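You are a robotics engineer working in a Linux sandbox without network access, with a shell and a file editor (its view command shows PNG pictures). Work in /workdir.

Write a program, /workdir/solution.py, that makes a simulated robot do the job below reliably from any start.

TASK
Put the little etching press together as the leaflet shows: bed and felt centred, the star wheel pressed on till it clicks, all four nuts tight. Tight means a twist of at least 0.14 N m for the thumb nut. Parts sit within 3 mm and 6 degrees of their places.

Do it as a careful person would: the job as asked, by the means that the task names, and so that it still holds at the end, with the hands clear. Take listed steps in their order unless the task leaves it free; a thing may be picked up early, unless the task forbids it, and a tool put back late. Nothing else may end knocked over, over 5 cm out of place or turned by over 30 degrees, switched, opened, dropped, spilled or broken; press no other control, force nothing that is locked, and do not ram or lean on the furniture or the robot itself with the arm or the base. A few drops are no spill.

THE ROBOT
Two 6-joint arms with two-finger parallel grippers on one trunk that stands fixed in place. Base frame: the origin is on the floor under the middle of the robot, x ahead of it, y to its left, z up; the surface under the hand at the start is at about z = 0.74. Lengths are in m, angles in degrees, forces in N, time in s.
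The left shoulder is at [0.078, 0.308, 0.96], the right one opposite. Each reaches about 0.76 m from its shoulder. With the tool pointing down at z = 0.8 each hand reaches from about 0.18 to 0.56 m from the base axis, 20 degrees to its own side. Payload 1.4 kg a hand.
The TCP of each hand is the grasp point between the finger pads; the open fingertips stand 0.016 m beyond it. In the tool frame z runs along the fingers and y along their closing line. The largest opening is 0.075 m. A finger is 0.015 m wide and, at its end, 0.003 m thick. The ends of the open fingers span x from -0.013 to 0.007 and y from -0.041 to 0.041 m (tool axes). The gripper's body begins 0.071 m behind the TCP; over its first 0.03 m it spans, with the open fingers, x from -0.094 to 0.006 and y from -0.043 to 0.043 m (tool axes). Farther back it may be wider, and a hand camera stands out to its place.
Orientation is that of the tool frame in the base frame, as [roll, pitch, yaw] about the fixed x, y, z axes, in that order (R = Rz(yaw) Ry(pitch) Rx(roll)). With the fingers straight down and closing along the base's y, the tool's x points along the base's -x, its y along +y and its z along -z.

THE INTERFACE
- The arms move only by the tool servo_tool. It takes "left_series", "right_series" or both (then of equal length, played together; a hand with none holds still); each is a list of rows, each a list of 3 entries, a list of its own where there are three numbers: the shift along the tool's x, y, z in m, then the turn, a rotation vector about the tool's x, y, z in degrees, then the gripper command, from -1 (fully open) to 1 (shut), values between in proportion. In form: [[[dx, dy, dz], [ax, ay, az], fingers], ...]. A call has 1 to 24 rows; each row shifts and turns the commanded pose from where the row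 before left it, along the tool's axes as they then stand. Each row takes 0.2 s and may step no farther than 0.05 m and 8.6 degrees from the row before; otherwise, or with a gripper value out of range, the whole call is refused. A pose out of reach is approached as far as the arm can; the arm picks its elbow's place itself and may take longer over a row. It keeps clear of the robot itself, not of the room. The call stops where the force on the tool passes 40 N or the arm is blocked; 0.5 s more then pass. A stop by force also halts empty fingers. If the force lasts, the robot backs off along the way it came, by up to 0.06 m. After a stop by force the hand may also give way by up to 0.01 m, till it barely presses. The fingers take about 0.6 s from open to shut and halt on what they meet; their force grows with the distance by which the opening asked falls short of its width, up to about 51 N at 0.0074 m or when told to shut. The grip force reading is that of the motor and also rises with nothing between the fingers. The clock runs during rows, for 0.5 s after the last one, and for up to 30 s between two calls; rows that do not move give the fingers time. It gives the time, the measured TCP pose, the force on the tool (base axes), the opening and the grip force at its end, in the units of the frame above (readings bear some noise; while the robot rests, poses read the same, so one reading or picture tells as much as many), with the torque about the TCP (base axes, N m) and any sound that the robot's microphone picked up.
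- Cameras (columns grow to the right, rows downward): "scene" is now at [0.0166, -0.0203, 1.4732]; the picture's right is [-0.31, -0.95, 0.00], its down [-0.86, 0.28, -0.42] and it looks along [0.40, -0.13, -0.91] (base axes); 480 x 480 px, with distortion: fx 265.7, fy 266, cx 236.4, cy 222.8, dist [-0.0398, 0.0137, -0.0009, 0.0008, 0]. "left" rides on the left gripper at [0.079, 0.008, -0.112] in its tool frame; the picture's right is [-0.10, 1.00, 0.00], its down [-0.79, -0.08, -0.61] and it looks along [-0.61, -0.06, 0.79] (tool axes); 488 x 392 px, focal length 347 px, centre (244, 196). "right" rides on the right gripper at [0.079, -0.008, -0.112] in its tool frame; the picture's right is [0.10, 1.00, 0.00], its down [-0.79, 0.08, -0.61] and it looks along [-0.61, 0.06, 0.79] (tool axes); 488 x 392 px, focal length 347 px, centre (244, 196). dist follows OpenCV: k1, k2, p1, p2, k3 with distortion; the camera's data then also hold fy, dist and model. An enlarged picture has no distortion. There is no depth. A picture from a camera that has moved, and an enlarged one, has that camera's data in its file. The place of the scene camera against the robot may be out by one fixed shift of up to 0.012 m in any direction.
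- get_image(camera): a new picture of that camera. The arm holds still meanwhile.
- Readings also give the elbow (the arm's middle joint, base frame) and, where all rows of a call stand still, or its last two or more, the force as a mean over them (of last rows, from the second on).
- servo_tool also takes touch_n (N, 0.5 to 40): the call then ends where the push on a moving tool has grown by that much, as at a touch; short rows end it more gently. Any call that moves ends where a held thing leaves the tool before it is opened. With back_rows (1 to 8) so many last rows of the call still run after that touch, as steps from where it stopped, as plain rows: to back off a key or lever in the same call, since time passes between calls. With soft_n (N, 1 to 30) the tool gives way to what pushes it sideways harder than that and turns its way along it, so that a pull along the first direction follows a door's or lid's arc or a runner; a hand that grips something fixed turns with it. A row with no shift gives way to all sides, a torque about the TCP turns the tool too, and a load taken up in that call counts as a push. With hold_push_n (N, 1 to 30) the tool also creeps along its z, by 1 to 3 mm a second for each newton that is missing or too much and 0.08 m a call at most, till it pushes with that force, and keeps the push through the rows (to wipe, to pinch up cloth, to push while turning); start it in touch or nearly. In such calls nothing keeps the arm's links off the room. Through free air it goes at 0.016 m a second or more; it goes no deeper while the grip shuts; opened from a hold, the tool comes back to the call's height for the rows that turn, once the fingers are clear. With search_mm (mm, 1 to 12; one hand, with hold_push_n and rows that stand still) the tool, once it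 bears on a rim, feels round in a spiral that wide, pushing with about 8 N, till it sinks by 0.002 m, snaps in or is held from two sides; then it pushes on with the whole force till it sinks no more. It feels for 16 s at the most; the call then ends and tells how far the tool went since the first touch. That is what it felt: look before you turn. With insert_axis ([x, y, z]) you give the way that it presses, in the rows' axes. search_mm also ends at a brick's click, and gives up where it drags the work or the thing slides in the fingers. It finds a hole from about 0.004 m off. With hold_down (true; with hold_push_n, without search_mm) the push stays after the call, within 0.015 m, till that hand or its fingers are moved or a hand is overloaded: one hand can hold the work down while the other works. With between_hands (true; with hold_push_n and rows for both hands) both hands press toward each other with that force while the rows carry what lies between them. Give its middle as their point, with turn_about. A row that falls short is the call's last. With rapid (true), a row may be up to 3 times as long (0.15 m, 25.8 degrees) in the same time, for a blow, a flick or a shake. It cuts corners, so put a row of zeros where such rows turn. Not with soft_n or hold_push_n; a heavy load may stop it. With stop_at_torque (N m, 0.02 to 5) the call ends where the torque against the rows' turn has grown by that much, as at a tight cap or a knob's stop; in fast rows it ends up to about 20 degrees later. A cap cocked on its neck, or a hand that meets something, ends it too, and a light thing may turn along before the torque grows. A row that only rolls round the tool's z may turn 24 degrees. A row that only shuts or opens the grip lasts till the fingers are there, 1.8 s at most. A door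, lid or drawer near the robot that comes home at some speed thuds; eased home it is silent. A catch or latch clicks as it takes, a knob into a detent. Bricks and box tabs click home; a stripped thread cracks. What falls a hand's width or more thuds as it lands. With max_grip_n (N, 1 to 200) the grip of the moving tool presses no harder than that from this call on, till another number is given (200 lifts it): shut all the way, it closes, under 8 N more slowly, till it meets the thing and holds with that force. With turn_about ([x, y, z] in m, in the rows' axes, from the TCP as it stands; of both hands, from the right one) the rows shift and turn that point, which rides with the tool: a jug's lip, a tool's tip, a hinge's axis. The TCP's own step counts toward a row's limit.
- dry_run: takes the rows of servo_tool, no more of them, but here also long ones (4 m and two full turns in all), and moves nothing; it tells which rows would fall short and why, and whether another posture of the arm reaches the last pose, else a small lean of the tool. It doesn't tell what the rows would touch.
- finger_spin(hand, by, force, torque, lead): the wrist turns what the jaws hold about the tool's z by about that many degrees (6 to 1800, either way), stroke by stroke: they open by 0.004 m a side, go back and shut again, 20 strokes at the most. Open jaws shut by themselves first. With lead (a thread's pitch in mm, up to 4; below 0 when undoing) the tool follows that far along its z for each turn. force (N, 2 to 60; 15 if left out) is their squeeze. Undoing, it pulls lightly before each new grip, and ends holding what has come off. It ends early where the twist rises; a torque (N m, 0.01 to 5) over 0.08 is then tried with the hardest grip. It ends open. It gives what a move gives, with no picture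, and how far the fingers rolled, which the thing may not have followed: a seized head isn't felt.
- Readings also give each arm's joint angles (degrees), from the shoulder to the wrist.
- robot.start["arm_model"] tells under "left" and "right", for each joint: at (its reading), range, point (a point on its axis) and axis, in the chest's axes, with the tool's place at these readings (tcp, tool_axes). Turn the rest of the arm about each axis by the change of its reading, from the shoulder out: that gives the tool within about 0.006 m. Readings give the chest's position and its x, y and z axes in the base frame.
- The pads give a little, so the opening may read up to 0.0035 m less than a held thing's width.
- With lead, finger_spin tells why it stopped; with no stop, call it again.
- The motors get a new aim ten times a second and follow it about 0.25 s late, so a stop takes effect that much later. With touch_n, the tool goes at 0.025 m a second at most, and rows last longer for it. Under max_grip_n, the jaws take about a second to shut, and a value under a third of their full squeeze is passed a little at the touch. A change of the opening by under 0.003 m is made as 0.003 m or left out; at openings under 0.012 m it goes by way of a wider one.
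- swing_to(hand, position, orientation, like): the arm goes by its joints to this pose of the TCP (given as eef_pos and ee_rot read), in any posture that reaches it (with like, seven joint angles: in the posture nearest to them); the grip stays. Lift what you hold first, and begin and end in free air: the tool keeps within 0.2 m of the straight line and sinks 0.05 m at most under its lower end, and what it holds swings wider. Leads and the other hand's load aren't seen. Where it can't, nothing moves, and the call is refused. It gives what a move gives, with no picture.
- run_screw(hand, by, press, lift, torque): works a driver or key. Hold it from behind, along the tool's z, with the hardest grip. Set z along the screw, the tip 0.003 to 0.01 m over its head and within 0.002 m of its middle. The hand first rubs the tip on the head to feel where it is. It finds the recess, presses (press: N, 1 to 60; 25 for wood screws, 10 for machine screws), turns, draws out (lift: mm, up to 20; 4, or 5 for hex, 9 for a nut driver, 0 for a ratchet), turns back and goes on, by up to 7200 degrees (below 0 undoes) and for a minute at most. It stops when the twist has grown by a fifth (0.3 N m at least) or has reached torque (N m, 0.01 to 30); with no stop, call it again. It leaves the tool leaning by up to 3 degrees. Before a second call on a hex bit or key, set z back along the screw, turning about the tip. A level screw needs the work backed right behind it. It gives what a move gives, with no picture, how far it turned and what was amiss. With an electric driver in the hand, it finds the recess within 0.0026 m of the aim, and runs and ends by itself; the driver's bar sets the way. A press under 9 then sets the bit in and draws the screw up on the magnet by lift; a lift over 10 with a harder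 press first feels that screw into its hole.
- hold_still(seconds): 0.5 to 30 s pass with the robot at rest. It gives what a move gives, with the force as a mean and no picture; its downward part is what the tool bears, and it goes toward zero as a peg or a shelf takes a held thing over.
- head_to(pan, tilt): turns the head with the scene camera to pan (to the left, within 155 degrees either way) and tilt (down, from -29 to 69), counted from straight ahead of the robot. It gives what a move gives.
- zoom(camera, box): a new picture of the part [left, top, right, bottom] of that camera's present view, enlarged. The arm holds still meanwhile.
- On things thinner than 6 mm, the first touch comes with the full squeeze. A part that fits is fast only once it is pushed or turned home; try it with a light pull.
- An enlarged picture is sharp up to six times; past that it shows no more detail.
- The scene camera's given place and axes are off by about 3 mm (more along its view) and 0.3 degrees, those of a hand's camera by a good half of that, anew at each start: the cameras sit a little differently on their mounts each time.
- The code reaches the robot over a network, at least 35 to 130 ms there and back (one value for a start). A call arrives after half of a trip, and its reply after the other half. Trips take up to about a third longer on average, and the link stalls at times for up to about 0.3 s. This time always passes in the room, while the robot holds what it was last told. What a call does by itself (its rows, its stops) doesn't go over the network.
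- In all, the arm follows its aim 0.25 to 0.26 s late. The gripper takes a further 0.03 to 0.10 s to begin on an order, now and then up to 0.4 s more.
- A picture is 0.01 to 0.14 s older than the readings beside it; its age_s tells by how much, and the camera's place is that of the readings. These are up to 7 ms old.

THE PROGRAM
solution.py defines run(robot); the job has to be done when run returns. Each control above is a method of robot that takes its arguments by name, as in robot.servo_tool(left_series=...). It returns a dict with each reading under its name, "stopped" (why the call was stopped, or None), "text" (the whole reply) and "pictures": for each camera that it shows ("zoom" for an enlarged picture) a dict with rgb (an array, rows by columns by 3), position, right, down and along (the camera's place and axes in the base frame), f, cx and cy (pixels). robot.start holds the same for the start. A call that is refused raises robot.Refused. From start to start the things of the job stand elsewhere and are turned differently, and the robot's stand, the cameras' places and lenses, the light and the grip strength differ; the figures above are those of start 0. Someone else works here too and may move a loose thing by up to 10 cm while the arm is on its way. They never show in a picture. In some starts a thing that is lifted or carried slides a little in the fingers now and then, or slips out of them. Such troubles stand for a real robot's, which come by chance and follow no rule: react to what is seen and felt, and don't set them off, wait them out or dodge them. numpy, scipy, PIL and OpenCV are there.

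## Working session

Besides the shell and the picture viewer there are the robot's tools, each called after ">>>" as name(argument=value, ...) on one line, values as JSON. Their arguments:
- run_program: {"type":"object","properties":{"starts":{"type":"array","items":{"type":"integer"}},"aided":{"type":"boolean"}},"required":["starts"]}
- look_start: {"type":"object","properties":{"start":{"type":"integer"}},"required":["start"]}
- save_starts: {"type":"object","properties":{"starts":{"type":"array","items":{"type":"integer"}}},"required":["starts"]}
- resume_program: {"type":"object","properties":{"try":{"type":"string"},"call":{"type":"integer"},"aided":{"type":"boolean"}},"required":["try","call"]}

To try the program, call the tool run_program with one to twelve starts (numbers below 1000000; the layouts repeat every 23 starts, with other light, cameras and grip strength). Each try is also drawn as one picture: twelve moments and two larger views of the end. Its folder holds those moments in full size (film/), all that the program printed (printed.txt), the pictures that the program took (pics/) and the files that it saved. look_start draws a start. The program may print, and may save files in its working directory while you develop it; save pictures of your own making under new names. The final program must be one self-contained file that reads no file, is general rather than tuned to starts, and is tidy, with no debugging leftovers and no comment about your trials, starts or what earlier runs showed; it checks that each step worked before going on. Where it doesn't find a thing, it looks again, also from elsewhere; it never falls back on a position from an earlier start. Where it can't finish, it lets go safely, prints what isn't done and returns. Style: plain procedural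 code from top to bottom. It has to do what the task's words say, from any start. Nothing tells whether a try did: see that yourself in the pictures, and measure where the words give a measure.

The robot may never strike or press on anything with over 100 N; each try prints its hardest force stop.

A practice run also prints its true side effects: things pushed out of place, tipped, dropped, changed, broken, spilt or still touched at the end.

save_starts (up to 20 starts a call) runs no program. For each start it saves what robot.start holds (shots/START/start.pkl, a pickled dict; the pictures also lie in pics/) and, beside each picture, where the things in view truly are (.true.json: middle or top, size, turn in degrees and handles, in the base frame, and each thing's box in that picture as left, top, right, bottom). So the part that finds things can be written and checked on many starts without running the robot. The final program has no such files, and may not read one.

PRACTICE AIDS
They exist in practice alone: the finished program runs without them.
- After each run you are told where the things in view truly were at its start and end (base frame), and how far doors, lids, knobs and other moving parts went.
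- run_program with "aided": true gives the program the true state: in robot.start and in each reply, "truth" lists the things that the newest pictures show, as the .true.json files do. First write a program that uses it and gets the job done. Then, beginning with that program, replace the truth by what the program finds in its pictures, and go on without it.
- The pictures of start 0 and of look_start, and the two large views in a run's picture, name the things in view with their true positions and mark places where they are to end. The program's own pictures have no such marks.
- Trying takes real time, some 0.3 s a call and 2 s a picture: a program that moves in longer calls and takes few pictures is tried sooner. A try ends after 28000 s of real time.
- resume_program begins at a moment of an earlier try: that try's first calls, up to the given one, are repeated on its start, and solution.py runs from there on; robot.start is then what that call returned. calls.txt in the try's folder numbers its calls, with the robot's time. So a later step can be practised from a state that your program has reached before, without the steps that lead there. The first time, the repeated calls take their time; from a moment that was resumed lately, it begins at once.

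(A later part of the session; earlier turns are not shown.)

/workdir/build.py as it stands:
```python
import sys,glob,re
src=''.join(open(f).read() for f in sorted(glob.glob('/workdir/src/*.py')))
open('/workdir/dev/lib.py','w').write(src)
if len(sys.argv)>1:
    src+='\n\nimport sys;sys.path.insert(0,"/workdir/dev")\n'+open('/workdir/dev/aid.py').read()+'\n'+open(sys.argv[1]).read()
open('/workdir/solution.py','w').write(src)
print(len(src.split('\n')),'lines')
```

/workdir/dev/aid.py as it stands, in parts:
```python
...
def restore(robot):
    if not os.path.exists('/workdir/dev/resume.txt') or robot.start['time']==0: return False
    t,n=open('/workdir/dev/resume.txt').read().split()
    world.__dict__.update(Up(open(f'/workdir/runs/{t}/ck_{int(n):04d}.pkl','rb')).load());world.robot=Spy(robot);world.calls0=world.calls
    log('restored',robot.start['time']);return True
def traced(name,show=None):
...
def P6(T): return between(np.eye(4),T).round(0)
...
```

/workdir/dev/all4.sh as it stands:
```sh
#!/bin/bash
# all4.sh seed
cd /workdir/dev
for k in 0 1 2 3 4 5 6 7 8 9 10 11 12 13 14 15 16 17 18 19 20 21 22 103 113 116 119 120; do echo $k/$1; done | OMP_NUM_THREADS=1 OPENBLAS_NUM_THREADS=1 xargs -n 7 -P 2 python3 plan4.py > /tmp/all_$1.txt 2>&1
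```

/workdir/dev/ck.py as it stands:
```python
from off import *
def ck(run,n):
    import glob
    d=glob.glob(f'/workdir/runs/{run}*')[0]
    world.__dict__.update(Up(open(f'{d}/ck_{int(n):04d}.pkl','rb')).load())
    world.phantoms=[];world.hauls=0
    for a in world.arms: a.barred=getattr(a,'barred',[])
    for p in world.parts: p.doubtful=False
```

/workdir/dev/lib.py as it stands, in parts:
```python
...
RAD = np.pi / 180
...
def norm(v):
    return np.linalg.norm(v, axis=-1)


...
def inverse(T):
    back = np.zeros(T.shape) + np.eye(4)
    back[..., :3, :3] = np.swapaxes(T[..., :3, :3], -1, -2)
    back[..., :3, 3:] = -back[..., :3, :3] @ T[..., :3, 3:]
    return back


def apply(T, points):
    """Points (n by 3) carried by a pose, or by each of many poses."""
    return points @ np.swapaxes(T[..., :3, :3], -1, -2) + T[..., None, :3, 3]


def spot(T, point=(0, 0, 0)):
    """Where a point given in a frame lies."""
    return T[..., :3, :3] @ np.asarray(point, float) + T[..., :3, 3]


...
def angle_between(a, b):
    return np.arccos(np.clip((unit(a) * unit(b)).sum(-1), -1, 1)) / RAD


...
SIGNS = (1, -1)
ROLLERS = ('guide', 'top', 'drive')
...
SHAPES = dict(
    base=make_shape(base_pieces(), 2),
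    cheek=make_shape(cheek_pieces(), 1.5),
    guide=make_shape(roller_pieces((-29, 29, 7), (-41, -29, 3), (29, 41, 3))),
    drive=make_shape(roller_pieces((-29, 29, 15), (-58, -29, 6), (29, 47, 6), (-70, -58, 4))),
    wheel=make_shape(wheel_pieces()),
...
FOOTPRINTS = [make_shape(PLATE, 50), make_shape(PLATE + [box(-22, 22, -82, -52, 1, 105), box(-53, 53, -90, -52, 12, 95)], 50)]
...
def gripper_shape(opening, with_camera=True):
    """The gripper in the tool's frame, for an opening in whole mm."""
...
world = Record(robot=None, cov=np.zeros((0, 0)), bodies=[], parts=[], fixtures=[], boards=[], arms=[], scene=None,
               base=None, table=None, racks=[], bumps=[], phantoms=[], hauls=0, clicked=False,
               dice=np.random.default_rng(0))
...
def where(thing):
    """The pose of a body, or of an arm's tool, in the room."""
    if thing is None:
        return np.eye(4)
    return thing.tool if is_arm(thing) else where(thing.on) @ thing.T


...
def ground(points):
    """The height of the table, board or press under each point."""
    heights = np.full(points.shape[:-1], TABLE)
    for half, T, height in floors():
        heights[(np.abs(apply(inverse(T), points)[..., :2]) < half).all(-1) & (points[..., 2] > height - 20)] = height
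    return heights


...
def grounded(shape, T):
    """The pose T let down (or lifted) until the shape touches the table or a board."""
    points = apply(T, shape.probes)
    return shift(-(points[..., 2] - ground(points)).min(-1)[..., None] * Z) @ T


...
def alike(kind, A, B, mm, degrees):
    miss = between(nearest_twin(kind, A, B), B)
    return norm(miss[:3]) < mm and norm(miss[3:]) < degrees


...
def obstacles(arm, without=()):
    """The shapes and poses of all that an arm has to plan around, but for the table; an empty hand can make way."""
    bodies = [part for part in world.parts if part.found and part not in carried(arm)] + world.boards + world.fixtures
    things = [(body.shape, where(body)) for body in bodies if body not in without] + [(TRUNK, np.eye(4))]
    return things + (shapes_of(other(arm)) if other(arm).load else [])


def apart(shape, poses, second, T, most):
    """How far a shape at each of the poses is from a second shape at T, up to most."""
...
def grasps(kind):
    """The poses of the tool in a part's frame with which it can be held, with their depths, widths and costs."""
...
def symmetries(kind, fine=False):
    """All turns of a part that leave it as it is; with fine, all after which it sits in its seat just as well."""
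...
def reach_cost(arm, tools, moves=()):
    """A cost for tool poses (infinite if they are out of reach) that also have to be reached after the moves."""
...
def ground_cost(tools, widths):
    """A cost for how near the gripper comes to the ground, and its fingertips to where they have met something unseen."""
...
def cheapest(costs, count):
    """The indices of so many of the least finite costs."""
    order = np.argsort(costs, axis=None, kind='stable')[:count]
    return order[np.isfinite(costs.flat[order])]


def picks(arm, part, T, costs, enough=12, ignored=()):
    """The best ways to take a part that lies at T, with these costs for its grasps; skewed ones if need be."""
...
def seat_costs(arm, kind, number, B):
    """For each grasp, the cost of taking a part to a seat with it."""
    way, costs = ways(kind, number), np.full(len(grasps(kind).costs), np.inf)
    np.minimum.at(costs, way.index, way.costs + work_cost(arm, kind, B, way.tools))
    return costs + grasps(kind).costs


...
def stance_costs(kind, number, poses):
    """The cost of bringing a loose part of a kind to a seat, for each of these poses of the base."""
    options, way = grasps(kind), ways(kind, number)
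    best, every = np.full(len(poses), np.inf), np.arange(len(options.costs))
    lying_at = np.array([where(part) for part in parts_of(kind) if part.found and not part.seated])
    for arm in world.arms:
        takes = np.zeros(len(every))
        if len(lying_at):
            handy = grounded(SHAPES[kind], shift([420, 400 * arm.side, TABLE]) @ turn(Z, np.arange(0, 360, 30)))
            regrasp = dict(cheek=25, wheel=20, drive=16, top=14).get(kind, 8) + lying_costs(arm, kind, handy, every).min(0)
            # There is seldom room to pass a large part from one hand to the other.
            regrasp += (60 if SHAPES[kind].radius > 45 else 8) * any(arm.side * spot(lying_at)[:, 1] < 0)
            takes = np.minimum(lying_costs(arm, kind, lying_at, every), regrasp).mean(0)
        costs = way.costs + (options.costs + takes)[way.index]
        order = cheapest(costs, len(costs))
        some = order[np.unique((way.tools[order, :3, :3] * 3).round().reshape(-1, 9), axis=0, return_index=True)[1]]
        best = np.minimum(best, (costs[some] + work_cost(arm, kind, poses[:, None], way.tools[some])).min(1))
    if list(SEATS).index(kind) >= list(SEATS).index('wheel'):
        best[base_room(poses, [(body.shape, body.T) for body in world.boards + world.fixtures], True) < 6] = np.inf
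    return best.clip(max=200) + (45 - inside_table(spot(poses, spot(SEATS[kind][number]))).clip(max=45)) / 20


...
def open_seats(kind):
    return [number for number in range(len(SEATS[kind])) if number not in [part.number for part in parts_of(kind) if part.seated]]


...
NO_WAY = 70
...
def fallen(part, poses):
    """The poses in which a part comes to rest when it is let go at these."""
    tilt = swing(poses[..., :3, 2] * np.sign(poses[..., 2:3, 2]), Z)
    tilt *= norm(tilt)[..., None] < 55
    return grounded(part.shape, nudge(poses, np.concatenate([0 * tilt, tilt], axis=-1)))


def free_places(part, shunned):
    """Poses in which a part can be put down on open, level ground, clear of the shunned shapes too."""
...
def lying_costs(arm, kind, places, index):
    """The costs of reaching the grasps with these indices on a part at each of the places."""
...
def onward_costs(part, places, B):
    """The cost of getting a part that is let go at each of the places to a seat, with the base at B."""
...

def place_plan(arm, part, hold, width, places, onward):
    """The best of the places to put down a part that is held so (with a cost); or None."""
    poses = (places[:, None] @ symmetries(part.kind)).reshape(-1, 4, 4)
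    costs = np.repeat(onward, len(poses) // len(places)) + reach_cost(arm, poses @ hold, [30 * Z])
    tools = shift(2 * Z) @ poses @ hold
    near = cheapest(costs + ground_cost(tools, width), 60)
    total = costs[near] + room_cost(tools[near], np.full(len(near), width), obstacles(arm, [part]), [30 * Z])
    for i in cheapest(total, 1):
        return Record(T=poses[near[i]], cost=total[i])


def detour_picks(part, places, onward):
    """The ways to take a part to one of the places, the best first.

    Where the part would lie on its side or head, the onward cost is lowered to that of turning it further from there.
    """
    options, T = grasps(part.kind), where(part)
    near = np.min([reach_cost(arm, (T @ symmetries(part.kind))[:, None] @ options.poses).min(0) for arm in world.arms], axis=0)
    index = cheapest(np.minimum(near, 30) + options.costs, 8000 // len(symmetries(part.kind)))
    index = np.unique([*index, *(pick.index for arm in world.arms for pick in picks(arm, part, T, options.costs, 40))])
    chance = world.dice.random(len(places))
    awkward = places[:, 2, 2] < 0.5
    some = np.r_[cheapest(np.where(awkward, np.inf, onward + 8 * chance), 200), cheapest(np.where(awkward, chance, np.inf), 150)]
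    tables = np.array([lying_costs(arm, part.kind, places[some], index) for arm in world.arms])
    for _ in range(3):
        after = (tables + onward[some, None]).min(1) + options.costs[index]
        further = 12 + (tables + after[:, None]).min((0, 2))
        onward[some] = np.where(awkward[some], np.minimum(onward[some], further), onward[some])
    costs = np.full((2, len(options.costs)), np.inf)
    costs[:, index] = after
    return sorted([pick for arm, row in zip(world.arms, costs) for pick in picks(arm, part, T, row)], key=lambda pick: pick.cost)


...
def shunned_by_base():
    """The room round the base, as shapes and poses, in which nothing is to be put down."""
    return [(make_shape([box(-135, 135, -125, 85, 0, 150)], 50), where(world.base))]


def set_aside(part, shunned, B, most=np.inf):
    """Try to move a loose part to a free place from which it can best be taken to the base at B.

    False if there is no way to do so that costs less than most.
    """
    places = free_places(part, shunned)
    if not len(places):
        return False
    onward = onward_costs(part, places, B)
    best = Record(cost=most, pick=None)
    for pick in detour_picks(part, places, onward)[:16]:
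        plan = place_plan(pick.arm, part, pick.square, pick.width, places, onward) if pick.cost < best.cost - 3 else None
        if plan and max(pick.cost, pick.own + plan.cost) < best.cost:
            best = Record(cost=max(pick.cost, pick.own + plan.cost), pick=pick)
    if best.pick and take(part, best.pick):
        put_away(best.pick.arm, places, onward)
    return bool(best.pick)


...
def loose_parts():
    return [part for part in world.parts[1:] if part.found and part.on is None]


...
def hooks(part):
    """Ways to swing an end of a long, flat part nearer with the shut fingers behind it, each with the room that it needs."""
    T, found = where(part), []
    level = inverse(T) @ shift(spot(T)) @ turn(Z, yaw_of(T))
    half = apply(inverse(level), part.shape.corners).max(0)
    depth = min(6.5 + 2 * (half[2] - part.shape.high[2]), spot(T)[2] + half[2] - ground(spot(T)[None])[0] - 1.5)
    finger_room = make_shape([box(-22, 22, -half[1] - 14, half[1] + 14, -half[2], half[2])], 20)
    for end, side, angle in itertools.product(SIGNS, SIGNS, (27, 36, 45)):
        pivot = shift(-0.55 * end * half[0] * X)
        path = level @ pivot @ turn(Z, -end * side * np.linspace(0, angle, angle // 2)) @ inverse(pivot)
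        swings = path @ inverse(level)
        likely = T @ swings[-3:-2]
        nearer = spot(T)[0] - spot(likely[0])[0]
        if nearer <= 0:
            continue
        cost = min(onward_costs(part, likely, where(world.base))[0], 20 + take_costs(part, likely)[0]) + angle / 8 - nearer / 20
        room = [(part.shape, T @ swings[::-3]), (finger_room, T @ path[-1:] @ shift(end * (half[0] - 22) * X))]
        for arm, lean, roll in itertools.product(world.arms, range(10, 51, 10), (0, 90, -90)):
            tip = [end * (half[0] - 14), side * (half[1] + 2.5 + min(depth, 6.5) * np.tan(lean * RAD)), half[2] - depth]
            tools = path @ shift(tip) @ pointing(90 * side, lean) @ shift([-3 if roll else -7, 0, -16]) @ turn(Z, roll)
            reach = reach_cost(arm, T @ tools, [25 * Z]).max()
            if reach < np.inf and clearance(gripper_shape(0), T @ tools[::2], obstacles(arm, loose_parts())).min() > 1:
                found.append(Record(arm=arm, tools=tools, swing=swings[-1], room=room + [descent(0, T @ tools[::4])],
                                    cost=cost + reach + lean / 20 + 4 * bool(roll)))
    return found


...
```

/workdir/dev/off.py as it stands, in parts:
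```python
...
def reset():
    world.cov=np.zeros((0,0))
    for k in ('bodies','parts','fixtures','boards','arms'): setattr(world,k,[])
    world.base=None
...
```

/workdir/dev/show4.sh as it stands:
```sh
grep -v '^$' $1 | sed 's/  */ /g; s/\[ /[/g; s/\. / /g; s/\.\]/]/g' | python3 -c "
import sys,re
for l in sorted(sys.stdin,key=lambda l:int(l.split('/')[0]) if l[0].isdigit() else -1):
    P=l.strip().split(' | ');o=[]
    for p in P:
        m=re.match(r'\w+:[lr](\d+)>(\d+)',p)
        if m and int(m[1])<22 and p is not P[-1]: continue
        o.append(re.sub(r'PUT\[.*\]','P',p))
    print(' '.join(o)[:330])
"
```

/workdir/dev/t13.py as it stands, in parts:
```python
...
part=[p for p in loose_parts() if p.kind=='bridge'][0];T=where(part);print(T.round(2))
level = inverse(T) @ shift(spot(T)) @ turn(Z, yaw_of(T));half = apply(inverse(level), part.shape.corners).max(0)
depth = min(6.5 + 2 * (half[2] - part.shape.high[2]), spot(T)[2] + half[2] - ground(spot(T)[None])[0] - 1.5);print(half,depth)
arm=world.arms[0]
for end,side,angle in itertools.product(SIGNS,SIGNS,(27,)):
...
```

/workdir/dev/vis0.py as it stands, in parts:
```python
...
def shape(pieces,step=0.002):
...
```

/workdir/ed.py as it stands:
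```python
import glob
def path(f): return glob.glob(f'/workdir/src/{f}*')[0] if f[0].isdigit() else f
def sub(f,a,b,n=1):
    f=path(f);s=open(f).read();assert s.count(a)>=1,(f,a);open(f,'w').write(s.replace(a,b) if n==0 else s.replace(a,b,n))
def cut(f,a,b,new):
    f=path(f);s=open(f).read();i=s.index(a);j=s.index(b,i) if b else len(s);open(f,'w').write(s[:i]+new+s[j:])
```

```bash
cd /workdir && cat > /tmp/e1.py <<'E'
from ed import *
sub('75',"""    half = apply(inverse(level), part.shape.corners).max(0)
    depth = min(6.5 + 2 * (half[2] - part.shape.high[2]), spot(T)[2] + half[2] - ground(spot(T)[None])[0] - 1.5)
""","""    corners = apply(inverse(level), part.shape.corners)
    half, floor = corners.max(0), ground(spot(T)[None])[0] - spot(T)[2]
""")
sub('75',"""        for arm, lean, roll in itertools.product(world.arms, range(10, 51, 10), (0, 90, -90)):
            tip = [end * (half[0] - 14), side * (half[1] + 2.5 + min(depth, 6.5) * np.tan(lean * RAD)), half[2] - depth]
""","""        edge = corners[side * corners[:, 1] > half[1] - 1, 2].max()
        low = max(min(half[2] - 6.5, edge - 3), floor + 1.5)
        for arm, lean, roll in itertools.product(world.arms, range(10, 51, 10), (0, 90, -90)):
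            tip = [end * (half[0] - 14), side * (half[1] + 2.5 + (edge - low) * np.tan(lean * RAD)), low]
""")
sub('75',"obstacles(arm, loose_parts())).min() > 1:","obstacles(arm, loose_parts())).min() > 0.3:")
E
python3 /tmp/e1.py; python3 build.py dev/x_go.py; cd dev; timeout 570 ./all4.sh 2; ./show4.sh /tmp/all_2.txt
```

```text
3426 lines
0/2 [375 -155 -4] nut:r7 P MOVE[344 -70 0] J128 nut:l8>3d6 48s
1/2 [467 -126 -164] MOVE[404 -90 -60] nut:l8 P MOVE[362 -30 -15] MOVE[362 -30 -15] MOVE[362 -30 -15] J112 nut:l6>3d6 29s
2/2 [558 6 55] nut:l9 P MOVE[452 50 15] J142 felt:r34 P HOOK bed r24 [] [621 -255 55] nut:l9>3d6 23s
3/2 [513 107 -76] MOVE[440 110 -120] J169 nut:l18 P felt:r35 P HOOK bed r24 [] [623 -144 55] block:l6 P nut:l12 P nut:l5>3d6 27s
4/2 [583 67 -132] nut:l10 P MOVE[452 70 -105] J144 felt:r35 P HOOK bed r24 [] [629 -197 62] nut:l5>2d6 20s
5/2 [477 -119 30] MOVE[356 -60 15] J114 nut:r12 P nut:r4>2d6 20s
6/2 [538 -68 -85] nut:l9 P MOVE[452 -50 -105] J175 felt:r34 P HOOK bed r24 [] [621 -315 55] bridge:l31>20 nut:l9>3d6 20s
7/2 [501 -118 96] nut:r9 P MOVE[398 -40 -0] J166 block:l13 P block:l13 P block:l8 P nut:l8>3d6 60s
8/2 [532 -74 -10] nut:r12 P MOVE[482 -10 0] MOVE[458 10 15] J163 felt:r35 P HOOK bed r24 [] [613 -315 120] nut:l9>4d6 24s
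9/2 [562 17 89] PULL[543 63 89] nut:l9 P MOVE[470 80 15] J147 felt:r34 P HOOK bed r24 [] [635 -219 63] nut:r19>4d6 25s
10/2 [538 -54 -102] MOVE[434 -50 -120] J191 nut:r8 P felt:r35 P HOOK bed r24 [] [618 -332 123] bridge:l27 P bridge:l26 P bridge:l24 P nut:r15 P nut:r6>3d6 30s
11/2 [542 42 73] nut:l7 P MOVE[446 100 15] J135 felt:r34 P HOOK bed r23 [] [618 -217 72] bridge:l25 P nut:l5>2d6 22s
12/2 [467 -112 -142] MOVE[368 -90 -165] J144 nut:l8 P nut:l8>3d6 17s
13/2 [530 -53 -79] nut:l9 P MOVE[404 -10 -15] J149 bed:r22>6d2 bridge:l30 P nut:l6>3d6 21s
14/2 [571 -59 -155] MOVE[440 -40 -120] J181 nut:r7 P felt:r34 P HOOK bed r24 [] [623 -316 118] bridge:r29>8 nut:l8>3d6 43s
15/2 [585 -8 -170] PULL[498 14 -170] nut:l12 P MOVE[464 50 -75] J172 felt:r34 P HOOK bed r22 [] [639 -235 68] nut:l17 P nut:l5>3d6 28s
16/2 [551 49 7] PULL[508 24 7] MOVE[512 30 30] J211 HOOK felt r26 [] [611 -293 71] felt:r37 P HOOK bed r31 [] [674 -254 47] HOOK bridge l36 [] [607 332 114] TROUBLE no way to take the bridge 24s
17/2 [490 -169 -0] MOVE[404 -30 -0] J151 felt:r16 P HOOK bed r23 [] [587 -373 106] nut:l20 P nut:r7>3d6 23s
18/2 [534 87 -179] nut:l7 P PULL[451 121 -179] MOVE[410 70 -105] MOVE[440 110 0] J130 felt:r34 P HOOK bed r24 [] [624 -201 58] nut:l5>2d6 28s
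19/2 [517 108 -102] nut:l7 P MOVE[458 150 -165] J149 felt:r39 P HOOK bed r24 [] [622 -132 69] nut:l5>2d6 20s
20/2 [529 -64 -128] nut:r9 P MOVE[446 -40 -105] MOVE[446 -40 -105] J188 felt:r36 P HOOK bed r24 [] [628 -330 114] nut:l15 P nut:l8>3d6 28s
21/2 [509 -56 -99] nut:r7 P MOVE[416 -20 -150] J183 felt:r34 P HOOK bed r22 [] [592 -329 107] bridge:l24 P bridge:r34 P bridge:l22 P nut:l7>4d6 52s
22/2 [409 -155 6] nut:l9 P MOVE[410 -50 15] J134 felt:r34 P HOOK bed r22 [] [591 -364 108] nut:l11>4d6 23s
103/2 [511 107 -75] MOVE[440 110 -120] J172 nut:l12 P felt:r35 P HOOK bed r24 [] [618 -137 61] block:l6 P nut:l12 P nut:l5>3d6 27s
113/2 [534 -56 -80] nut:l7 P MOVE[410 0 15] J127 bed:r38 P nut:l8>3d6 19s
116/2 [552 46 7] PULL[509 21 7] MOVE[512 30 30] J204 HOOK felt r26 [] [614 -290 69] felt:r37 P HOOK bed r31 [] [681 -263 56] HOOK bridge l24 [] [607 331 115] nut:l23 P nut:l12>6d6 26s
119/2 [514 104 -102] nut:l9 P MOVE[440 120 -120] J176 wheel:r35>25 felt:r38 P HOOK bed r24 [] [606 -130 62] nut:l5>3d6 20s
120/2 [530 -62 -128] MOVE[452 -40 -105] J163 nut:r17 P felt:r34 P HOOK bed r24 [] [626 -336 113] nut:r15 P nut:r5>3d6 22s
```

```bash
cd /workdir/dev && sed -i 's/^print(. | ..join(O));O.clear()/for _ in range(int(sys.argv[5]) if len(sys.argv)>5 else 0): advance(stop)\n&/' t11.py && python3 t11.py 16 2 bridge 1 1 2>&1 | sed 's/  */ /g; s/\[ /[/g; s/\. / /g; s/\.\]/]/g; s/array//g' | cut -c1-400; sed -n 1,100p ../src/55*.py
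```

```text
PULL[508 24 7] | MOVE[512 30 30] | cheek:l4>2 | cheek:l14>6 | guide:l13>2 | guide:l9>0 | drive:r18>16d38 | wheel:r13>9 | HOOK felt r26 [] [611 -293 71] | felt:r37 | PUT[528 -464 -90] | HOOK bed r31 [] [674 -254 47] | bed:r10>1 | felt:r21>4d4 | top:r5>3d5 | block:l3>3d2 | block:l4>3 | bridge:l19>7 | HOOK bridge l36 [] [607 332 114]
[0 t51] checkpoint 
base [515 31 744 0 0 31]
 bridge [607 332 754 0 -0 114]
 nut [469 179 756 -0 0 0]
 nut [470 296 756 -0 0 22]
 nut [434 227 750 16 -25 5]
 nut [427 342 752 62 -71 -53]
1 left 17 [12 12 12 13 13 14 14 16]
1 right 20 [8 10 10 10 11 11 11 11]
bridge [607 332 754 0 -0 114] take [3.41] direct []
 open 40 [(81, []), (81, []), (82, []), (82, []), (82, []), (83, []), (83, []), (83, [])]
 places 662 [14 14 14 14 14] [([492., -524., 745., -0., -0., -150]), ([492., -524., 745., -0., -0., -120])]
 detour 0 []
 hooks [(28, []), (28, []), (29, []), (29, []), (29, [])]


# ---------------------------------------------------------------- finding things

# Colours as the logarithms of red over green and of blue over green, with the table's colour as the anchor.
TINTS = dict(green=[(-0.14, -0.14), (-0.14, -0.25)], wood=[(0.15, -0.25), (0.22, -0.33)],
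             blue=[(-0.25, 0.3), (-0.15, 0.2)], red=[(1.1, -0.15), (0.85, -0.1)], brown=[(0.47, -0.22)],
             brass=[(0.26, -0.62), (0.4, -0.9), (0.05, -0.55)], grey=[(0, 0.03), (0.03, -0.04)])
TINT_NAMES = list(TINTS) + ['white', 'black']
LOOKS = dict(base='blue', cheek='blue brass', bed='brown', bridge='red', felt='white', guide='white grey',
             drive='grey white', top='black grey', wheel='black grey white red', block='brass', nut='brass')

# The ways that a part may lie: its tilt about x, after a spin about z.
RESTS = dict(base=[(0, 0)], cheek=[(0, 0), (90, 0), (90, 90), (180, 0)], bed=[(0, 0), (90, 0)], felt=[(0, 0)],
             wheel=[(0, 0)], drive=[(0, 0)], top=[(0, 0), (90, 0)], guide=[(0, 0)], bridge=[(0, 0), (90, 0)],
             block=[(0, 0), (180, 0), (90, 0), (90, 90)], nut=[(0, 0), (180, 0), (90, 15)])

# Parts that are laid out on sleepers, and all those that leave sleepers or chocks behind.
RAISED = ('bed', 'felt', 'bridge')
RACKED = RAISED + ('drive', 'top')


def rests(kind):
    return [turn(X, tilt) @ turn(Z, spin) for tilt, spin in RESTS[kind]]


@functools.cache
def any_way(kind):
    """Turns of a part that bring each of its sides up, but for its symmetries, in steps of about 20 degrees."""
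    kept = []
    for tilt, spin in itertools.product(range(0, 181, 20), range(0, 360, 10)):
        T = turn(X, tilt) @ turn(Z, spin)
        ups = symmetries(kind)[:, :3, :3] @ T[2, :3]
        if all(angle_between(ups, A[2, :3]).min() > 17 for A in kept):
            kept.append(T)
    return kept


def tints(view):
    """The name (as an index) of each pixel's colour."""
    light = np.log(view.smooth + 4)
    colour = np.stack([light[..., 0] - light[..., 1], light[..., 2] - light[..., 1], light.mean(2)], -1)
    greenish = (colour[..., 0] < -0.07) & (colour[..., 1] < -0.04)
    if greenish.mean() > 0.03:
        colour -= np.median(colour[greenish], axis=0) - [-0.14, -0.14, 0]
    else:
        colour[..., 2] -= np.median(colour[..., 2])
    index = np.argmin([np.min([(colour[..., 0] - a) ** 2 + (colour[..., 1] - b) ** 2 for a, b in samples], axis=0)
                       for samples in TINTS.values()], axis=0)
    name = TINT_NAMES.index
    index[(index == name('grey')) & (colour[..., 2] > 0.2)] = name('white')
    index[(index == name('grey')) & (colour[..., 2] < -0.5)] = name('black')
    index[(index == name('wood')) & (view.smooth[..., 1] > 228)] = name('brass')
    return index


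def tinted(view, names):
    if not hasattr(view, 'tints'):
        view.tints = tints(view)
    return np.isin(view.tints, [TINT_NAMES.index(name) for name in names.split()]).astype(np.uint8)


def on_plane(view, uv, height):
    """The points at a height that pixels show."""
    C = where(view.camera)
    rays = np.c_[(np.atleast_2d(uv) - view.centre) / view.f, np.ones(len(np.atleast_2d(uv)))] @ C[:3, :3].T
    return spot(C) + rays * (height - C[2, 3]) / np.minimum(rays[:, 2:], -0.05)


def floors():
    """The level tops that things may lie on, the lowest first: half their sizes, their poses and their heights."""
    tops = [(board.shape.high[:2], where(board), TABLE + BOARD) for board in world.boards]
    if world.base.found:
        tops.append((np.array([104.5, 50.2]), where(world.base), TABLE + FEET + 12))
    return tops + [(part.shape.high[:2], where(part), spot(where(part))[2] + part.shape.high[2])
                   for part in world.parts if part.seated and part.kind in LAYERS]


def ground(points):
    """The height of the table, board or press under each point."""
    heights = np.full(points.shape[:-1], TABLE)
    for half, T, height in floors():
        heights[(np.abs(apply(inverse(T), points)[..., :2]) < half).all(-1) & (points[..., 2] > height - 20)] = height
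    return heights


def over_board(T):
    """Whether a pose lies over a board, where there may be sleepers or chocks under a part."""
    return any((np.abs(spot(inverse(where(board)) @ T)[:2]) < board.shape.high[:2] + 25).all() for board in world.boards)


def floor_seen(view, uv):
    """The height of the floor that something small at a pixel lies on."""
    return max([TABLE] + [height for _, _, height in floors() if ground(on_plane(view, uv, height + 7))[0] >= height])


def inside_table(points):
    """How far points are inside the table's rim."""
    return -(points[..., :2] @ world.table[:, :2].T + world.table[:, 2]).max(-1)
```

```bash
cd /workdir/dev && cat > t13.py <<'E'
from plan4 import *
from ck import ck
reset();ck('900_start16',0)
part=[p for p in loose_parts() if p.kind=='bridge'][0];T=where(part);print(T.round(2),grounded(part.shape,T)[2,3]);arm=world.arms[0];B=where(world.base)
o=grasps('bridge');places=free_places(part,shunned_by_base());onward=onward_costs(part,places,B)
print(len(picks(arm,part,T,o.costs,40)),len(picks(arm,part,T,o.costs,60,loose_parts())))
for p in picks(arm,part,T,o.costs,60,loose_parts())[:12]:
    print(round(p.cost),P6(p.hold),P6(p.square),o.depths[p.index],lying_costs(arm,'bridge',places,[p.index]).min().round(1),seat_costs(arm,'bridge',1,B)[p.index],ground_cost((T@p.hold)[None],p.span),ground_cost((T@p.square)[None],p.width))
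E
python3 t13.py
```

```text
[[ -0.4   -0.92  -0.   606.62]
 [  0.92  -0.4   -0.   331.83]
 [  0.    -0.     1.   754.  ]
 [  0.     0.     0.     1.  ]] 754.0006665625806
40 40
11 [   6.    0.   16.   -0. -160.   -0.] [   6.    0.   16.   -0. -160.   -0.] 15 2.4 inf [2.04] [2.04]
11 [   6.   -0.   16.   -0. -160.   -0.] [   6.   -0.   16.   -0. -160.   -0.] 15 2.4 inf [2.04] [2.04]
12 [  18.    0.   16.   -0. -160.   -0.] [  18.    0.   16.   -0. -160.   -0.] 15 2.4 inf [2.04] [2.04]
12 [   8.   -0.   15.   -0. -150.   -0.] [   8.   -0.   15.   -0. -150.   -0.] 15 4.1 inf [3.36] [3.36]
12 [   8.    0.   15.   -0. -150.   -0.] [   8.    0.   15.   -0. -150.   -0.] 15 4.1 inf [3.36] [3.36]
13 [  -6.    0.   16.   -0. -160.   -0.] [  -6.    0.   16.   -0. -160.   -0.] 15 2.4 inf [2.04] [2.04]
13 [  15.    0.   17.   -0. -170.   -0.] [  15.    0.   17.   -0. -170.   -0.] 15 1.0 inf [0.96] [0.96]
13 [  13.    0.   14.   -0. -170.   -0.] [  13.    0.   14.   -0. -170.   -0.] 12 5.6 inf [5.53] [5.53]
13 [   3.    0.   17.   -0. -170.   -0.] [   3.    0.   17.   -0. -170.   -0.] 15 1.0 inf [0.96] [0.96]
13 [   3.   -0.   17.   -0. -170.   -0.] [   3.   -0.   17.   -0. -170.   -0.] 15 1.0 inf [0.96] [0.96]
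14 [  20.    0.   15.   -0. -150.   -0.] [  20.    0.   15.   -0. -150.   -0.] 15 4.1 inf [3.36] [3.36]
14 [  -4.    0.   15.   -0. -150.   -0.] [  -4.    0.   15.   -0. -150.   -0.] 15 4.1 inf [3.36] [3.36]
```

```bash
cd /workdir && cat > /tmp/e1.py <<'E'
from ed import *
sub('72',"""    some = np.r_[cheapest(np.where(awkward, np.inf, onward + 8 * chance), 200), cheapest(np.where(awkward, chance, np.inf), 150)]
""","""    some = [cheapest(np.where(awkward | (side * spot(places)[:, 1] < 0), np.inf, onward + 8 * chance), 130) for side in SIGNS]
    some = np.concatenate(some + [cheapest(np.where(awkward, chance, np.inf), 150)])
""")
E
python3 /tmp/e1.py; python3 build.py dev/x_go.py; cd dev; timeout 575 ./all4.sh 3; ./show4.sh /tmp/all_3.txt
```

```text
3427 lines
0/3 [375 -155 -4] nut:r7 P MOVE[344 -70 0] J128 nut:l9>3d6 42s
1/3 [467 -126 -164] MOVE[404 -90 -60] nut:l8 P MOVE[362 -30 -15] J109 nut:l5>2d6 22s
2/3 [558 6 55] nut:l9 P MOVE[452 50 15] J142 felt:r34 P HOOK bed r24 [] [621 -260 53] nut:l9>3d6 27s
3/3 [513 107 -76] nut:l9 P MOVE[452 110 -75] J171 felt:r35 P HOOK bed r26 [] [623 -145 60] block:l6 P nut:l12 P nut:l5>3d6 38s
4/3 [583 67 -132] nut:l10 P MOVE[452 70 -105] J153 felt:r35 P HOOK bed r24 [] [634 -194 61] nut:l5>2d6 26s
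5/3 [477 -119 30] MOVE[356 -60 15] J115 nut:r11 P nut:r4>2d6 26s
6/3 [538 -68 -85] nut:l9 P MOVE[452 -50 -105] J176 felt:r35 P HOOK bed r24 [] [625 -340 118] bridge:l27 P nut:l10>3d6 26s
7/3 [501 -118 96] nut:r9 P MOVE[398 -40 -0] J165 block:l13 P block:l10 P nut:l8>3d6 50s
8/3 [532 -74 -10] nut:l12 P MOVE[482 -10 0] MOVE[458 10 15] J167 felt:r35 P HOOK bed r24 [] [614 -304 118] bridge:l23>3 nut:l11>4d6 23s
9/3 [562 17 89] PULL[543 63 89] nut:l9 P MOVE[470 80 15] J147 felt:r35 P HOOK bed r24 [] [626 -210 55] nut:r18>4d6 31s
10/3 [538 -54 -102] MOVE[434 -50 -120] J196 nut:r7 P felt:r35 P HOOK bed r24 [] [621 -332 128] bridge:l27 P bridge:l26 P bridge:l24 P nut:r15 P nut:r6>3d6 40s
11/3 [542 42 73] nut:l7 P MOVE[446 100 15] J134 felt:r34 P HOOK bed r23 [] [616 -211 62] bridge:l25 P nut:l5>2d6 29s
12/3 [467 -112 -142] MOVE[368 -90 -165] J140 nut:l8 P nut:l8>3d6 22s
13/3 [530 -53 -79] nut:l9 P MOVE[404 -10 -15] J151 bridge:l30 P nut:l7>5d6 20s
14/3 [571 -59 -155] MOVE[440 -40 -120] J196 nut:r10 P felt:r34 P HOOK bed r24 [] [619 -322 120] bridge:l27 P bridge:l26 P bridge:l26 P bridge:l26 P bridge:l26 P bridge:l26 P bridge:l26 P bridge:l26 P bridge:l26 P bridge:l26 P bridge:l26 P bridge:l26 P bridge:l26 P bridge:l26 P bridge:l26 P TROUBLE no headway with the bridge 78s
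15/3 [585 -8 -170] PULL[498 14 -170] nut:l12 P MOVE[464 50 -75] J172 felt:r34 P HOOK bed r22 [] [634 -230 64] nut:l17 P nut:l5>3d6 30s
16/3 [551 49 7] PULL[508 24 7] J227 guide:l32>18 HOOK felt r26 [] [609 -296 62] felt:r37 P HOOK bed r31 [] [684 -255 55] HOOK bridge l24 [] [601 333 122] nut:l18 P nut:l11>4d6 24s
17/3 [490 -169 -0] MOVE[404 -30 -0] MOVE[404 -30 -0] J147 felt:r34 P HOOK bed r23 [] [587 -377 113] nut:l38>6d6 21s
18/3 [534 87 -179] nut:l7 P PULL[451 121 -179] MOVE[410 70 -105] J142 wheel:r27>26 felt:r34 P HOOK bed r23 [] [625 -206 66] nut:l4>2d6 29s
19/3 [517 108 -102] nut:l9 P MOVE[458 130 -105] J149 felt:r40 P HOOK bed r24 [] [618 -128 57] nut:l5>3d6 23s
20/3 [529 -64 -128] MOVE[446 -40 -105] J163 nut:r13 P felt:r35 P HOOK bed r24 [] [631 -329 111] nut:l16 P nut:l8>3d6 25s
21/3 [509 -56 -99] nut:r7 P MOVE[416 -20 -150] J176 felt:r34 P HOOK bed r22 [] [589 -329 113] bridge:l21 P nut:l6>3d6 49s
22/3 [409 -155 6] nut:r9 P MOVE[410 -50 15] J153 felt:r34 P HOOK bed r22 [] [582 -365 117] nut:l11>4d6 24s
103/3 [511 107 -75] MOVE[440 110 -120] J173 nut:l12 P felt:r35 P HOOK bed r24 [] [612 -145 52] block:l6 P nut:l12 P nut:l5>3d6 29s
113/3 [534 -56 -80] nut:l7 P MOVE[410 0 15] J127 bed:r37 P nut:l8>3d6 20s
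116/3 [552 46 7] PULL[509 21 7] MOVE[512 30 30] J202 HOOK felt r26 [] [612 -290 64] felt:r36 P HOOK bed r31 [] [682 -258 56] HOOK bridge l24 [] [602 330 64] nut:l19 P nut:l12>5d6 27s
119/3 [514 104 -102] nut:l7 P MOVE[458 120 -165] J154 felt:r38 P HOOK bed r24 [] [608 -131 63] nut:l5>2d6 22s
120/3 [530 -62 -128] MOVE[452 -40 -105] J165 nut:r11 P felt:r34 P HOOK bed r24 [] [622 -334 125] nut:l15 P nut:l8>3d6 28s
```

```bash
cd /workdir/dev && python3 t11.py 14 3 bridge 0 2 2>&1 | sed 's/  */ /g; s/\[ /[/g; s/\. / /g; s/\.\]/]/g; s/array//g' | cut -c1-500; sed -i "s/^for k,kind in .*/for k,kind in ((14,'bridge'),):/" t12.py; python3 t12.py
```

```text
MOVE[440 -40 -120] | cheek:l3>2 | cheek:l3>1 | guide:l10>1 | guide:l11>1 | drive:r17>17d30 | nut:r10 | PUT[444 -560 90] | wheel:r13>11 | felt:r34 | PUT[456 -476 0] | HOOK bed r24 [] [619 -322 120] | bed:r9>3d2 | felt:r20>5d4 | top:r4>2d5 | block:l11>2d2 | block:l3>2 | bridge:l27 | PUT[492 172 60] | bridge:l26 | PUT[492 172 60]
[0 t64] checkpoint 
base [450 -42 744 -0 -0 -120]
 bridge [492 172 754 0 0 60]
 bridge [569 298 759 8 -1 36]
 nut [445 -559 747 0 0 92]
 nut [392 296 756 -0 0 22]
 nut [442 330 756 0 -0 23]
 nut [441 228 756 -0 0 22]
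0 left 0 [inf inf inf inf inf inf inf inf]
0 right 33 [8 8 9 9 10 10 10 10]
bridge [492 172 754 0 0 60] take [0.25] direct []
 open 67 [(76, []), (76, []), (76, []), (76, []), (77, []), (77, []), (77, []), (77, [])]
 places 770 [12 12 12 12 12] [([504., -500., 745., 0., 0., 0]), ([504., -500., 745., 0., 0., 30])]
 detour 20 [('left', 26, 0, ([1., 0., 17., 0., 180., 0])), ('left', 26, 0, ([-1., -0., 17., 180., 0., 0])), ('left', 26, 0, ([-1., 0., 17., -180., 0., 0]))]
 hooks [(22, []), (22, []), (23, []), (23, []), (24, [])]
bridge [569 298 759 8 -1 36] take [0.47] direct []
 open 62 [(76, []), (77, []), (77, []), (77, []), (77, []), (77, []), (77, []), (77, [])]
 places 676 [12 12 12 12 12] [([504., -500., 745., 0., 0., 0]), ([504., -500., 745., 0., 0., 30])]
 detour 12 [('left', 80, 0, ([-5., 0., 16., 0., 160., 0])), ('left', 80, 0, ([-5., 0., 16., 0., 160., -0])), ('left', 80, 1, ([-14., 0., 17., 0., 170., -0]))]
 hooks [(24, []), (25, []), (25, []), (26, []), (26, [])]
```

View /tmp/a.png

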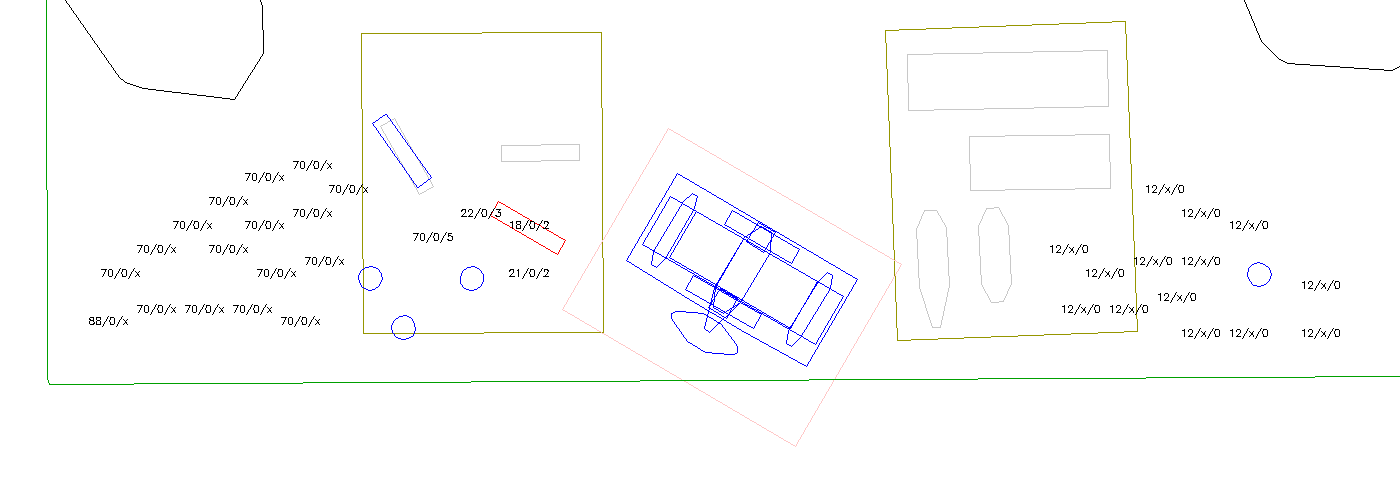

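```bash
cd /workdir && grep -n "def alike" -A8 src/*.py; grep -n "def twins" -A22 src/*.py | cut -d- -f3- ; grep -n "def list_parts" -A12 src/*.py | cut -d- -f3-; grep -n "lying_costs" src/*.py
```

```text
src/55_find.py:179:def alike(kind, A, B, mm, degrees):
src/55_find.py-180-    miss = between(nearest_twin(kind, A, B), B)
src/55_find.py-181-    return norm(miss[:3]) < mm and norm(miss[3:]) < degrees
src/55_find.py-182-
src/55_find.py-183-
src/55_find.py-184-def colour_share(part, T, view):
src/55_find.py-185-    """How much of the visible outline of a part at T has the part's colours."""
src/55_find.py-186-    uv = pixels(view, apply(inverse(where(view.camera)) @ T, part.shape.corners))
src/55_find.py-187-    low, high = uv.min(0).clip(0, view.size - 1).astype(int), uv.max(0).clip(1, view.size).astype(int)
src/55_find.py:161:def twins(kind, A, B):
    """The poses that look the same as A; round parts are spun to come as near as they can to B."""
    if kind in ROLLERS + ('nut',):
        flips = np.array([A] if kind in ('drive', 'nut') else [A, A @ turn(Z, 180)])
        spins = flips[:, None] @ (turn(Z, np.arange(0, 360, 30)) if kind == 'nut' else turn(Y, np.arange(0, 360, 2)))
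        fits = (spins[..., :3, :3] * B[:3, :3]).sum((-1, -2))
        return spins[np.arange(len(flips)), fits.argmax(1)]
    turns = turn(Z, [0, 90, 180, 270] if kind == 'wheel' else [0, 180])
    if kind in ('bed', 'felt', 'bridge'):
        turns = np.concatenate([turns, turns @ turn(X, 180)])
    return A @ turns


def nearest_twin(kind, A, B):
    options = twins(kind, A, B)
    return options[(options[:, :3, :3] * B[:3, :3]).sum((1, 2)).argmax()]


def alike(kind, A, B, mm, degrees):
    miss = between(nearest_twin(kind, A, B), B)
    return norm(miss[:3]) < mm and norm(miss[3:]) < degrees


src/65_survey.py:13:def list_parts():
    for kind in LOOKS:
        for _ in SEATS.get(kind, [None]):
            world.parts.append(add_body(np.eye(4), six(1, 1), kind=kind, shape=SHAPES[kind], found=False,
                                        sought=False, doubtful=False, seated=False, number=None, twist=0.0, drags=[], tight=False))
    world.base = world.parts[0]


def overview():
    """A sharp view from the head of all that the arms can reach."""
    return panorama(np.array(list(itertools.product(range(230, 811, 29), range(-640, 621, 30), (740, 860))), float))


src/72_stance.py:38:            regrasp = dict(cheek=25, wheel=20, drive=16, top=14).get(kind, 8) + lying_costs(arm, kind, handy, every).min(0)
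src/72_stance.py:41:            takes = np.minimum(lying_costs(arm, kind, lying_at, every), regrasp).mean(0)
src/72_stance.py:142:def lying_costs(arm, kind, places, index):
src/72_stance.py:165:            best = np.minimum(best, (costs[index] + lying_costs(arm, part.kind, lies, index)).min(1))
src/72_stance.py:193:    tables = np.array([lying_costs(arm, part.kind, places[some], index) for arm in world.arms])
src/75_skills.py:196:    return np.min([lying_costs(arm, part.kind, places, index).min(1) for arm in world.arms], axis=0)
```

```bash
cd /workdir && cat > /tmp/e1.py <<'E'
from ed import *
cut('72','def lying_costs(','def place_plan(','''def lying_costs(arm, kind, places, index, B=None):
    """The costs of reaching the grasps with these indices on a part at each of the places, past the press if it is at B."""
    options, rows = grasps(kind), []
    holds = symmetries(kind)[:, None] @ options.poses[index]
    for some in np.array_split(places, len(places) * holds.size // 2000000 + 1):
        tools = some[:, None, None] @ holds
        steep = tools[..., 2, 2] < -0.25
        costs = np.full(steep.shape, np.inf)
        costs[steep] = ground_cost(tools[steep], np.broadcast_to(options.widths[index], steep.shape)[steep])
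        costs[costs < np.inf] += reach_cost(arm, tools[costs < np.inf], [30 * Z])
        if B is not None:
            costs[costs < np.inf] += np.where(apart(gripper_shape(30), tools[costs < np.inf], FOOTPRINTS[1], B, 5) > 2, 0, np.inf)
        rows.append(costs.min(1))
    return np.concatenate(rows)


def onward_costs(part, places, B):
    """The cost of getting a part that is let go at each of the places to a seat, with the base at B."""
    lies = fallen(part, places)
    best = NO_WAY + angle_between(lies[:, :3, 2], Z) / 5 * (part.kind not in ROLLERS)
    for arm in world.arms:
        costs = seat_costs(arm, part.kind, open_seats(part.kind)[0], B)
        depths = grasps(part.kind).depths
        index = np.concatenate([cheapest(np.where(depths == depth, costs, np.inf), 12) for depth in np.unique(depths)])
        if len(index):
            best = np.minimum(best, (costs[index] + lying_costs(arm, part.kind, lies, index, B)).min(1))
    for T in part.dead_ends:
        for i in np.flatnonzero(norm(spot(lies) - spot(T)) < 15):
            best[i] += 20 * alike(part.kind, lies[i], T, 15, 20)
    return best + 3 * (angle_between(lies[:, :3, 2], places[:, :3, 2]) > 5)


''')
sub('72',"(60 if SHAPES[kind].radius > 45 else 8)","(60 if SHAPES[kind].radius > 45 else 22)")
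sub('65',"""found=False,
                                        sought=False, doubtful=False, seated=False, number=None, twist=0.0, drags=[], tight=False))""","""found=False,
                                        sought=False, doubtful=False, dead_ends=[], seated=False, number=None,
                                        twist=0.0, drags=[], tight=False))""")
sub('75',"""    places = free_places(part, shunned)
    if not len(places):
        return False
    onward =""","""    places = free_places(part, shunned)
    if not len(places):
        return False
    part.dead_ends.append(where(part))
    onward =""")
sub('dev/ck.py',"p.doubtful=False","p.doubtful=False;p.dead_ends=[]")
sub('dev/plan.py',"seated=False,","seated=False,dead_ends=[],")
sub('dev/aid.py',"world.calls0=world.calls","world.calls0=world.calls\n    for p in world.parts: p.dead_ends=[]")
E
python3 /tmp/e1.py; python3 build.py dev/x_go.py; cd dev; (timeout 900 ./all4.sh 3; ./show4.sh /tmp/all_3.txt) 
```

```text
3435 lines
0/3 [375 -155 -4] nut:r7 P MOVE[344 -70 0] MOVE[344 -70 0] J142 nut:l9>3d6 49s
1/3 [467 -126 -164] MOVE[404 -90 -60] nut:l8 P MOVE[362 -30 -15] J109 nut:l5>2d6 24s
2/3 [558 6 55] nut:l9 P MOVE[452 50 15] J142 felt:r34 P HOOK bed r24 [] [621 -260 53] nut:l9>3d6 24s
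3/3 [513 107 -76] nut:l9 P MOVE[452 110 -75] J171 felt:r35 P HOOK bed r26 [] [623 -145 60] block:l6 P nut:l12 P nut:l5>3d6 33s
4/3 [583 67 -132] nut:l10 P MOVE[452 70 -105] J153 felt:r35 P HOOK bed r24 [] [634 -194 61] nut:l5>2d6 24s
5/3 [477 -119 30] MOVE[356 -60 15] J115 nut:r11 P nut:r4>2d6 25s
6/3 [538 -68 -85] nut:r9 P MOVE[452 -50 -105] MOVE[452 -50 -105] J212 felt:r35 P HOOK bed r24 [] [615 -339 121] bridge:l27 P nut:l10>3d6 30s
7/3 [501 -118 96] nut:r9 P MOVE[398 -40 -0] MOVE[392 -60 -0] J179 block:l13 P block:l13 P nut:l9>4d6 61s
8/3 [532 -74 -10] nut:l12 P MOVE[482 -10 0] MOVE[458 10 15] J167 felt:r35 P HOOK bed r24 [] [614 -304 118] bridge:l23>3 nut:l11>4d6 23s
9/3 [562 17 89] PULL[543 63 89] nut:l9 P MOVE[470 80 15] J147 felt:r35 P HOOK bed r24 [] [626 -210 55] nut:r18>4d6 27s
10/3 [538 -54 -102] nut:r7 P MOVE[416 -50 -105] MOVE[416 -50 -105] MOVE[446 30 0] J231 felt:r35 P HOOK bed r24 [] [619 -326 118] bridge:l24 P nut:l15 P nut:l8>3d6 36s
11/3 [542 42 73] nut:l7 P MOVE[446 100 15] J134 felt:r34 P HOOK bed r23 [] [616 -211 62] bridge:l25 P nut:l5>2d6 27s
12/3 [467 -112 -142] MOVE[368 -90 -165] J140 nut:l8 P nut:l8>3d6 22s
13/3 [530 -53 -79] nut:l9 P MOVE[404 -10 -15] J151 bridge:l30 P nut:l7>5d6 24s
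14/3 [571 -59 -155] nut:r7 P MOVE[422 -40 -105] MOVE[446 20 0] J188 felt:r34 P HOOK bed r24 [] [615 -320 127] nut:l8>3d6 53s
15/3 [585 -8 -170] PULL[498 14 -170] nut:l12 P MOVE[464 50 -75] J172 felt:r34 P HOOK bed r22 [] [634 -230 64] nut:l17 P nut:l5>3d6 29s
16/3 [551 49 7] PULL[508 24 7] J227 guide:l32>18 HOOK felt r26 [] [609 -296 62] felt:r37 P HOOK bed r31 [] [684 -255 55] HOOK bridge l24 [] [601 333 122] nut:l18 P nut:l11>4d6 23s
17/3 [490 -169 -0] MOVE[404 -30 -0] MOVE[404 -30 -0] J147 felt:r34 P HOOK bed r23 [] [587 -377 113] nut:l38>6d6 17s
18/3 [534 87 -179] nut:l7 P PULL[451 121 -179] MOVE[410 70 -105] J142 wheel:r27>26 felt:r34 P HOOK bed r23 [] [625 -206 66] nut:l4>2d6 26s
19/3 [517 108 -102] nut:l9 P MOVE[458 130 -105] J149 felt:r40 P HOOK bed r24 [] [618 -128 57] nut:l5>3d6 20s
20/3 [529 -64 -128] MOVE[446 -40 -105] J163 nut:r13 P felt:r35 P HOOK bed r24 [] [631 -329 111] nut:l16 P nut:l8>3d6 27s
21/3 [509 -56 -99] nut:r7 P MOVE[416 -20 -150] MOVE[416 -20 -150] MOVE[416 -20 -150] J183 felt:r34 P HOOK bed r22 [] [590 -328 115] bridge:l21 P nut:l7>4d6 58s
22/3 [409 -155 6] nut:r9 P MOVE[410 -50 15] MOVE[410 -50 15] J168 felt:r34 P HOOK bed r22 [] [591 -365 110] nut:l11>4d6 25s
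103/3 [511 107 -75] MOVE[440 110 -120] J173 nut:l12 P felt:r35 P HOOK bed r24 [] [612 -145 52] block:l6 P nut:l12 P nut:l5>3d6 28s
113/3 [534 -56 -80] nut:l7 P MOVE[410 0 15] J127 bed:r37 P nut:l8>3d6 21s
116/3 [552 46 7] PULL[509 21 7] MOVE[512 30 30] J202 HOOK felt r26 [] [612 -290 64] felt:r36 P HOOK bed r31 [] [682 -258 56] HOOK bridge l24 [] [602 330 64] nut:l19 P nut:l12>5d6 25s
119/3 [514 104 -102] nut:l7 P MOVE[458 120 -165] J154 felt:r38 P HOOK bed r24 [] [608 -131 63] nut:l5>2d6 21s
120/3 [530 -62 -128] MOVE[452 -40 -105] J165 nut:r11 P felt:r34 P HOOK bed r24 [] [622 -334 125] nut:l15 P nut:l8>3d6 27s
```

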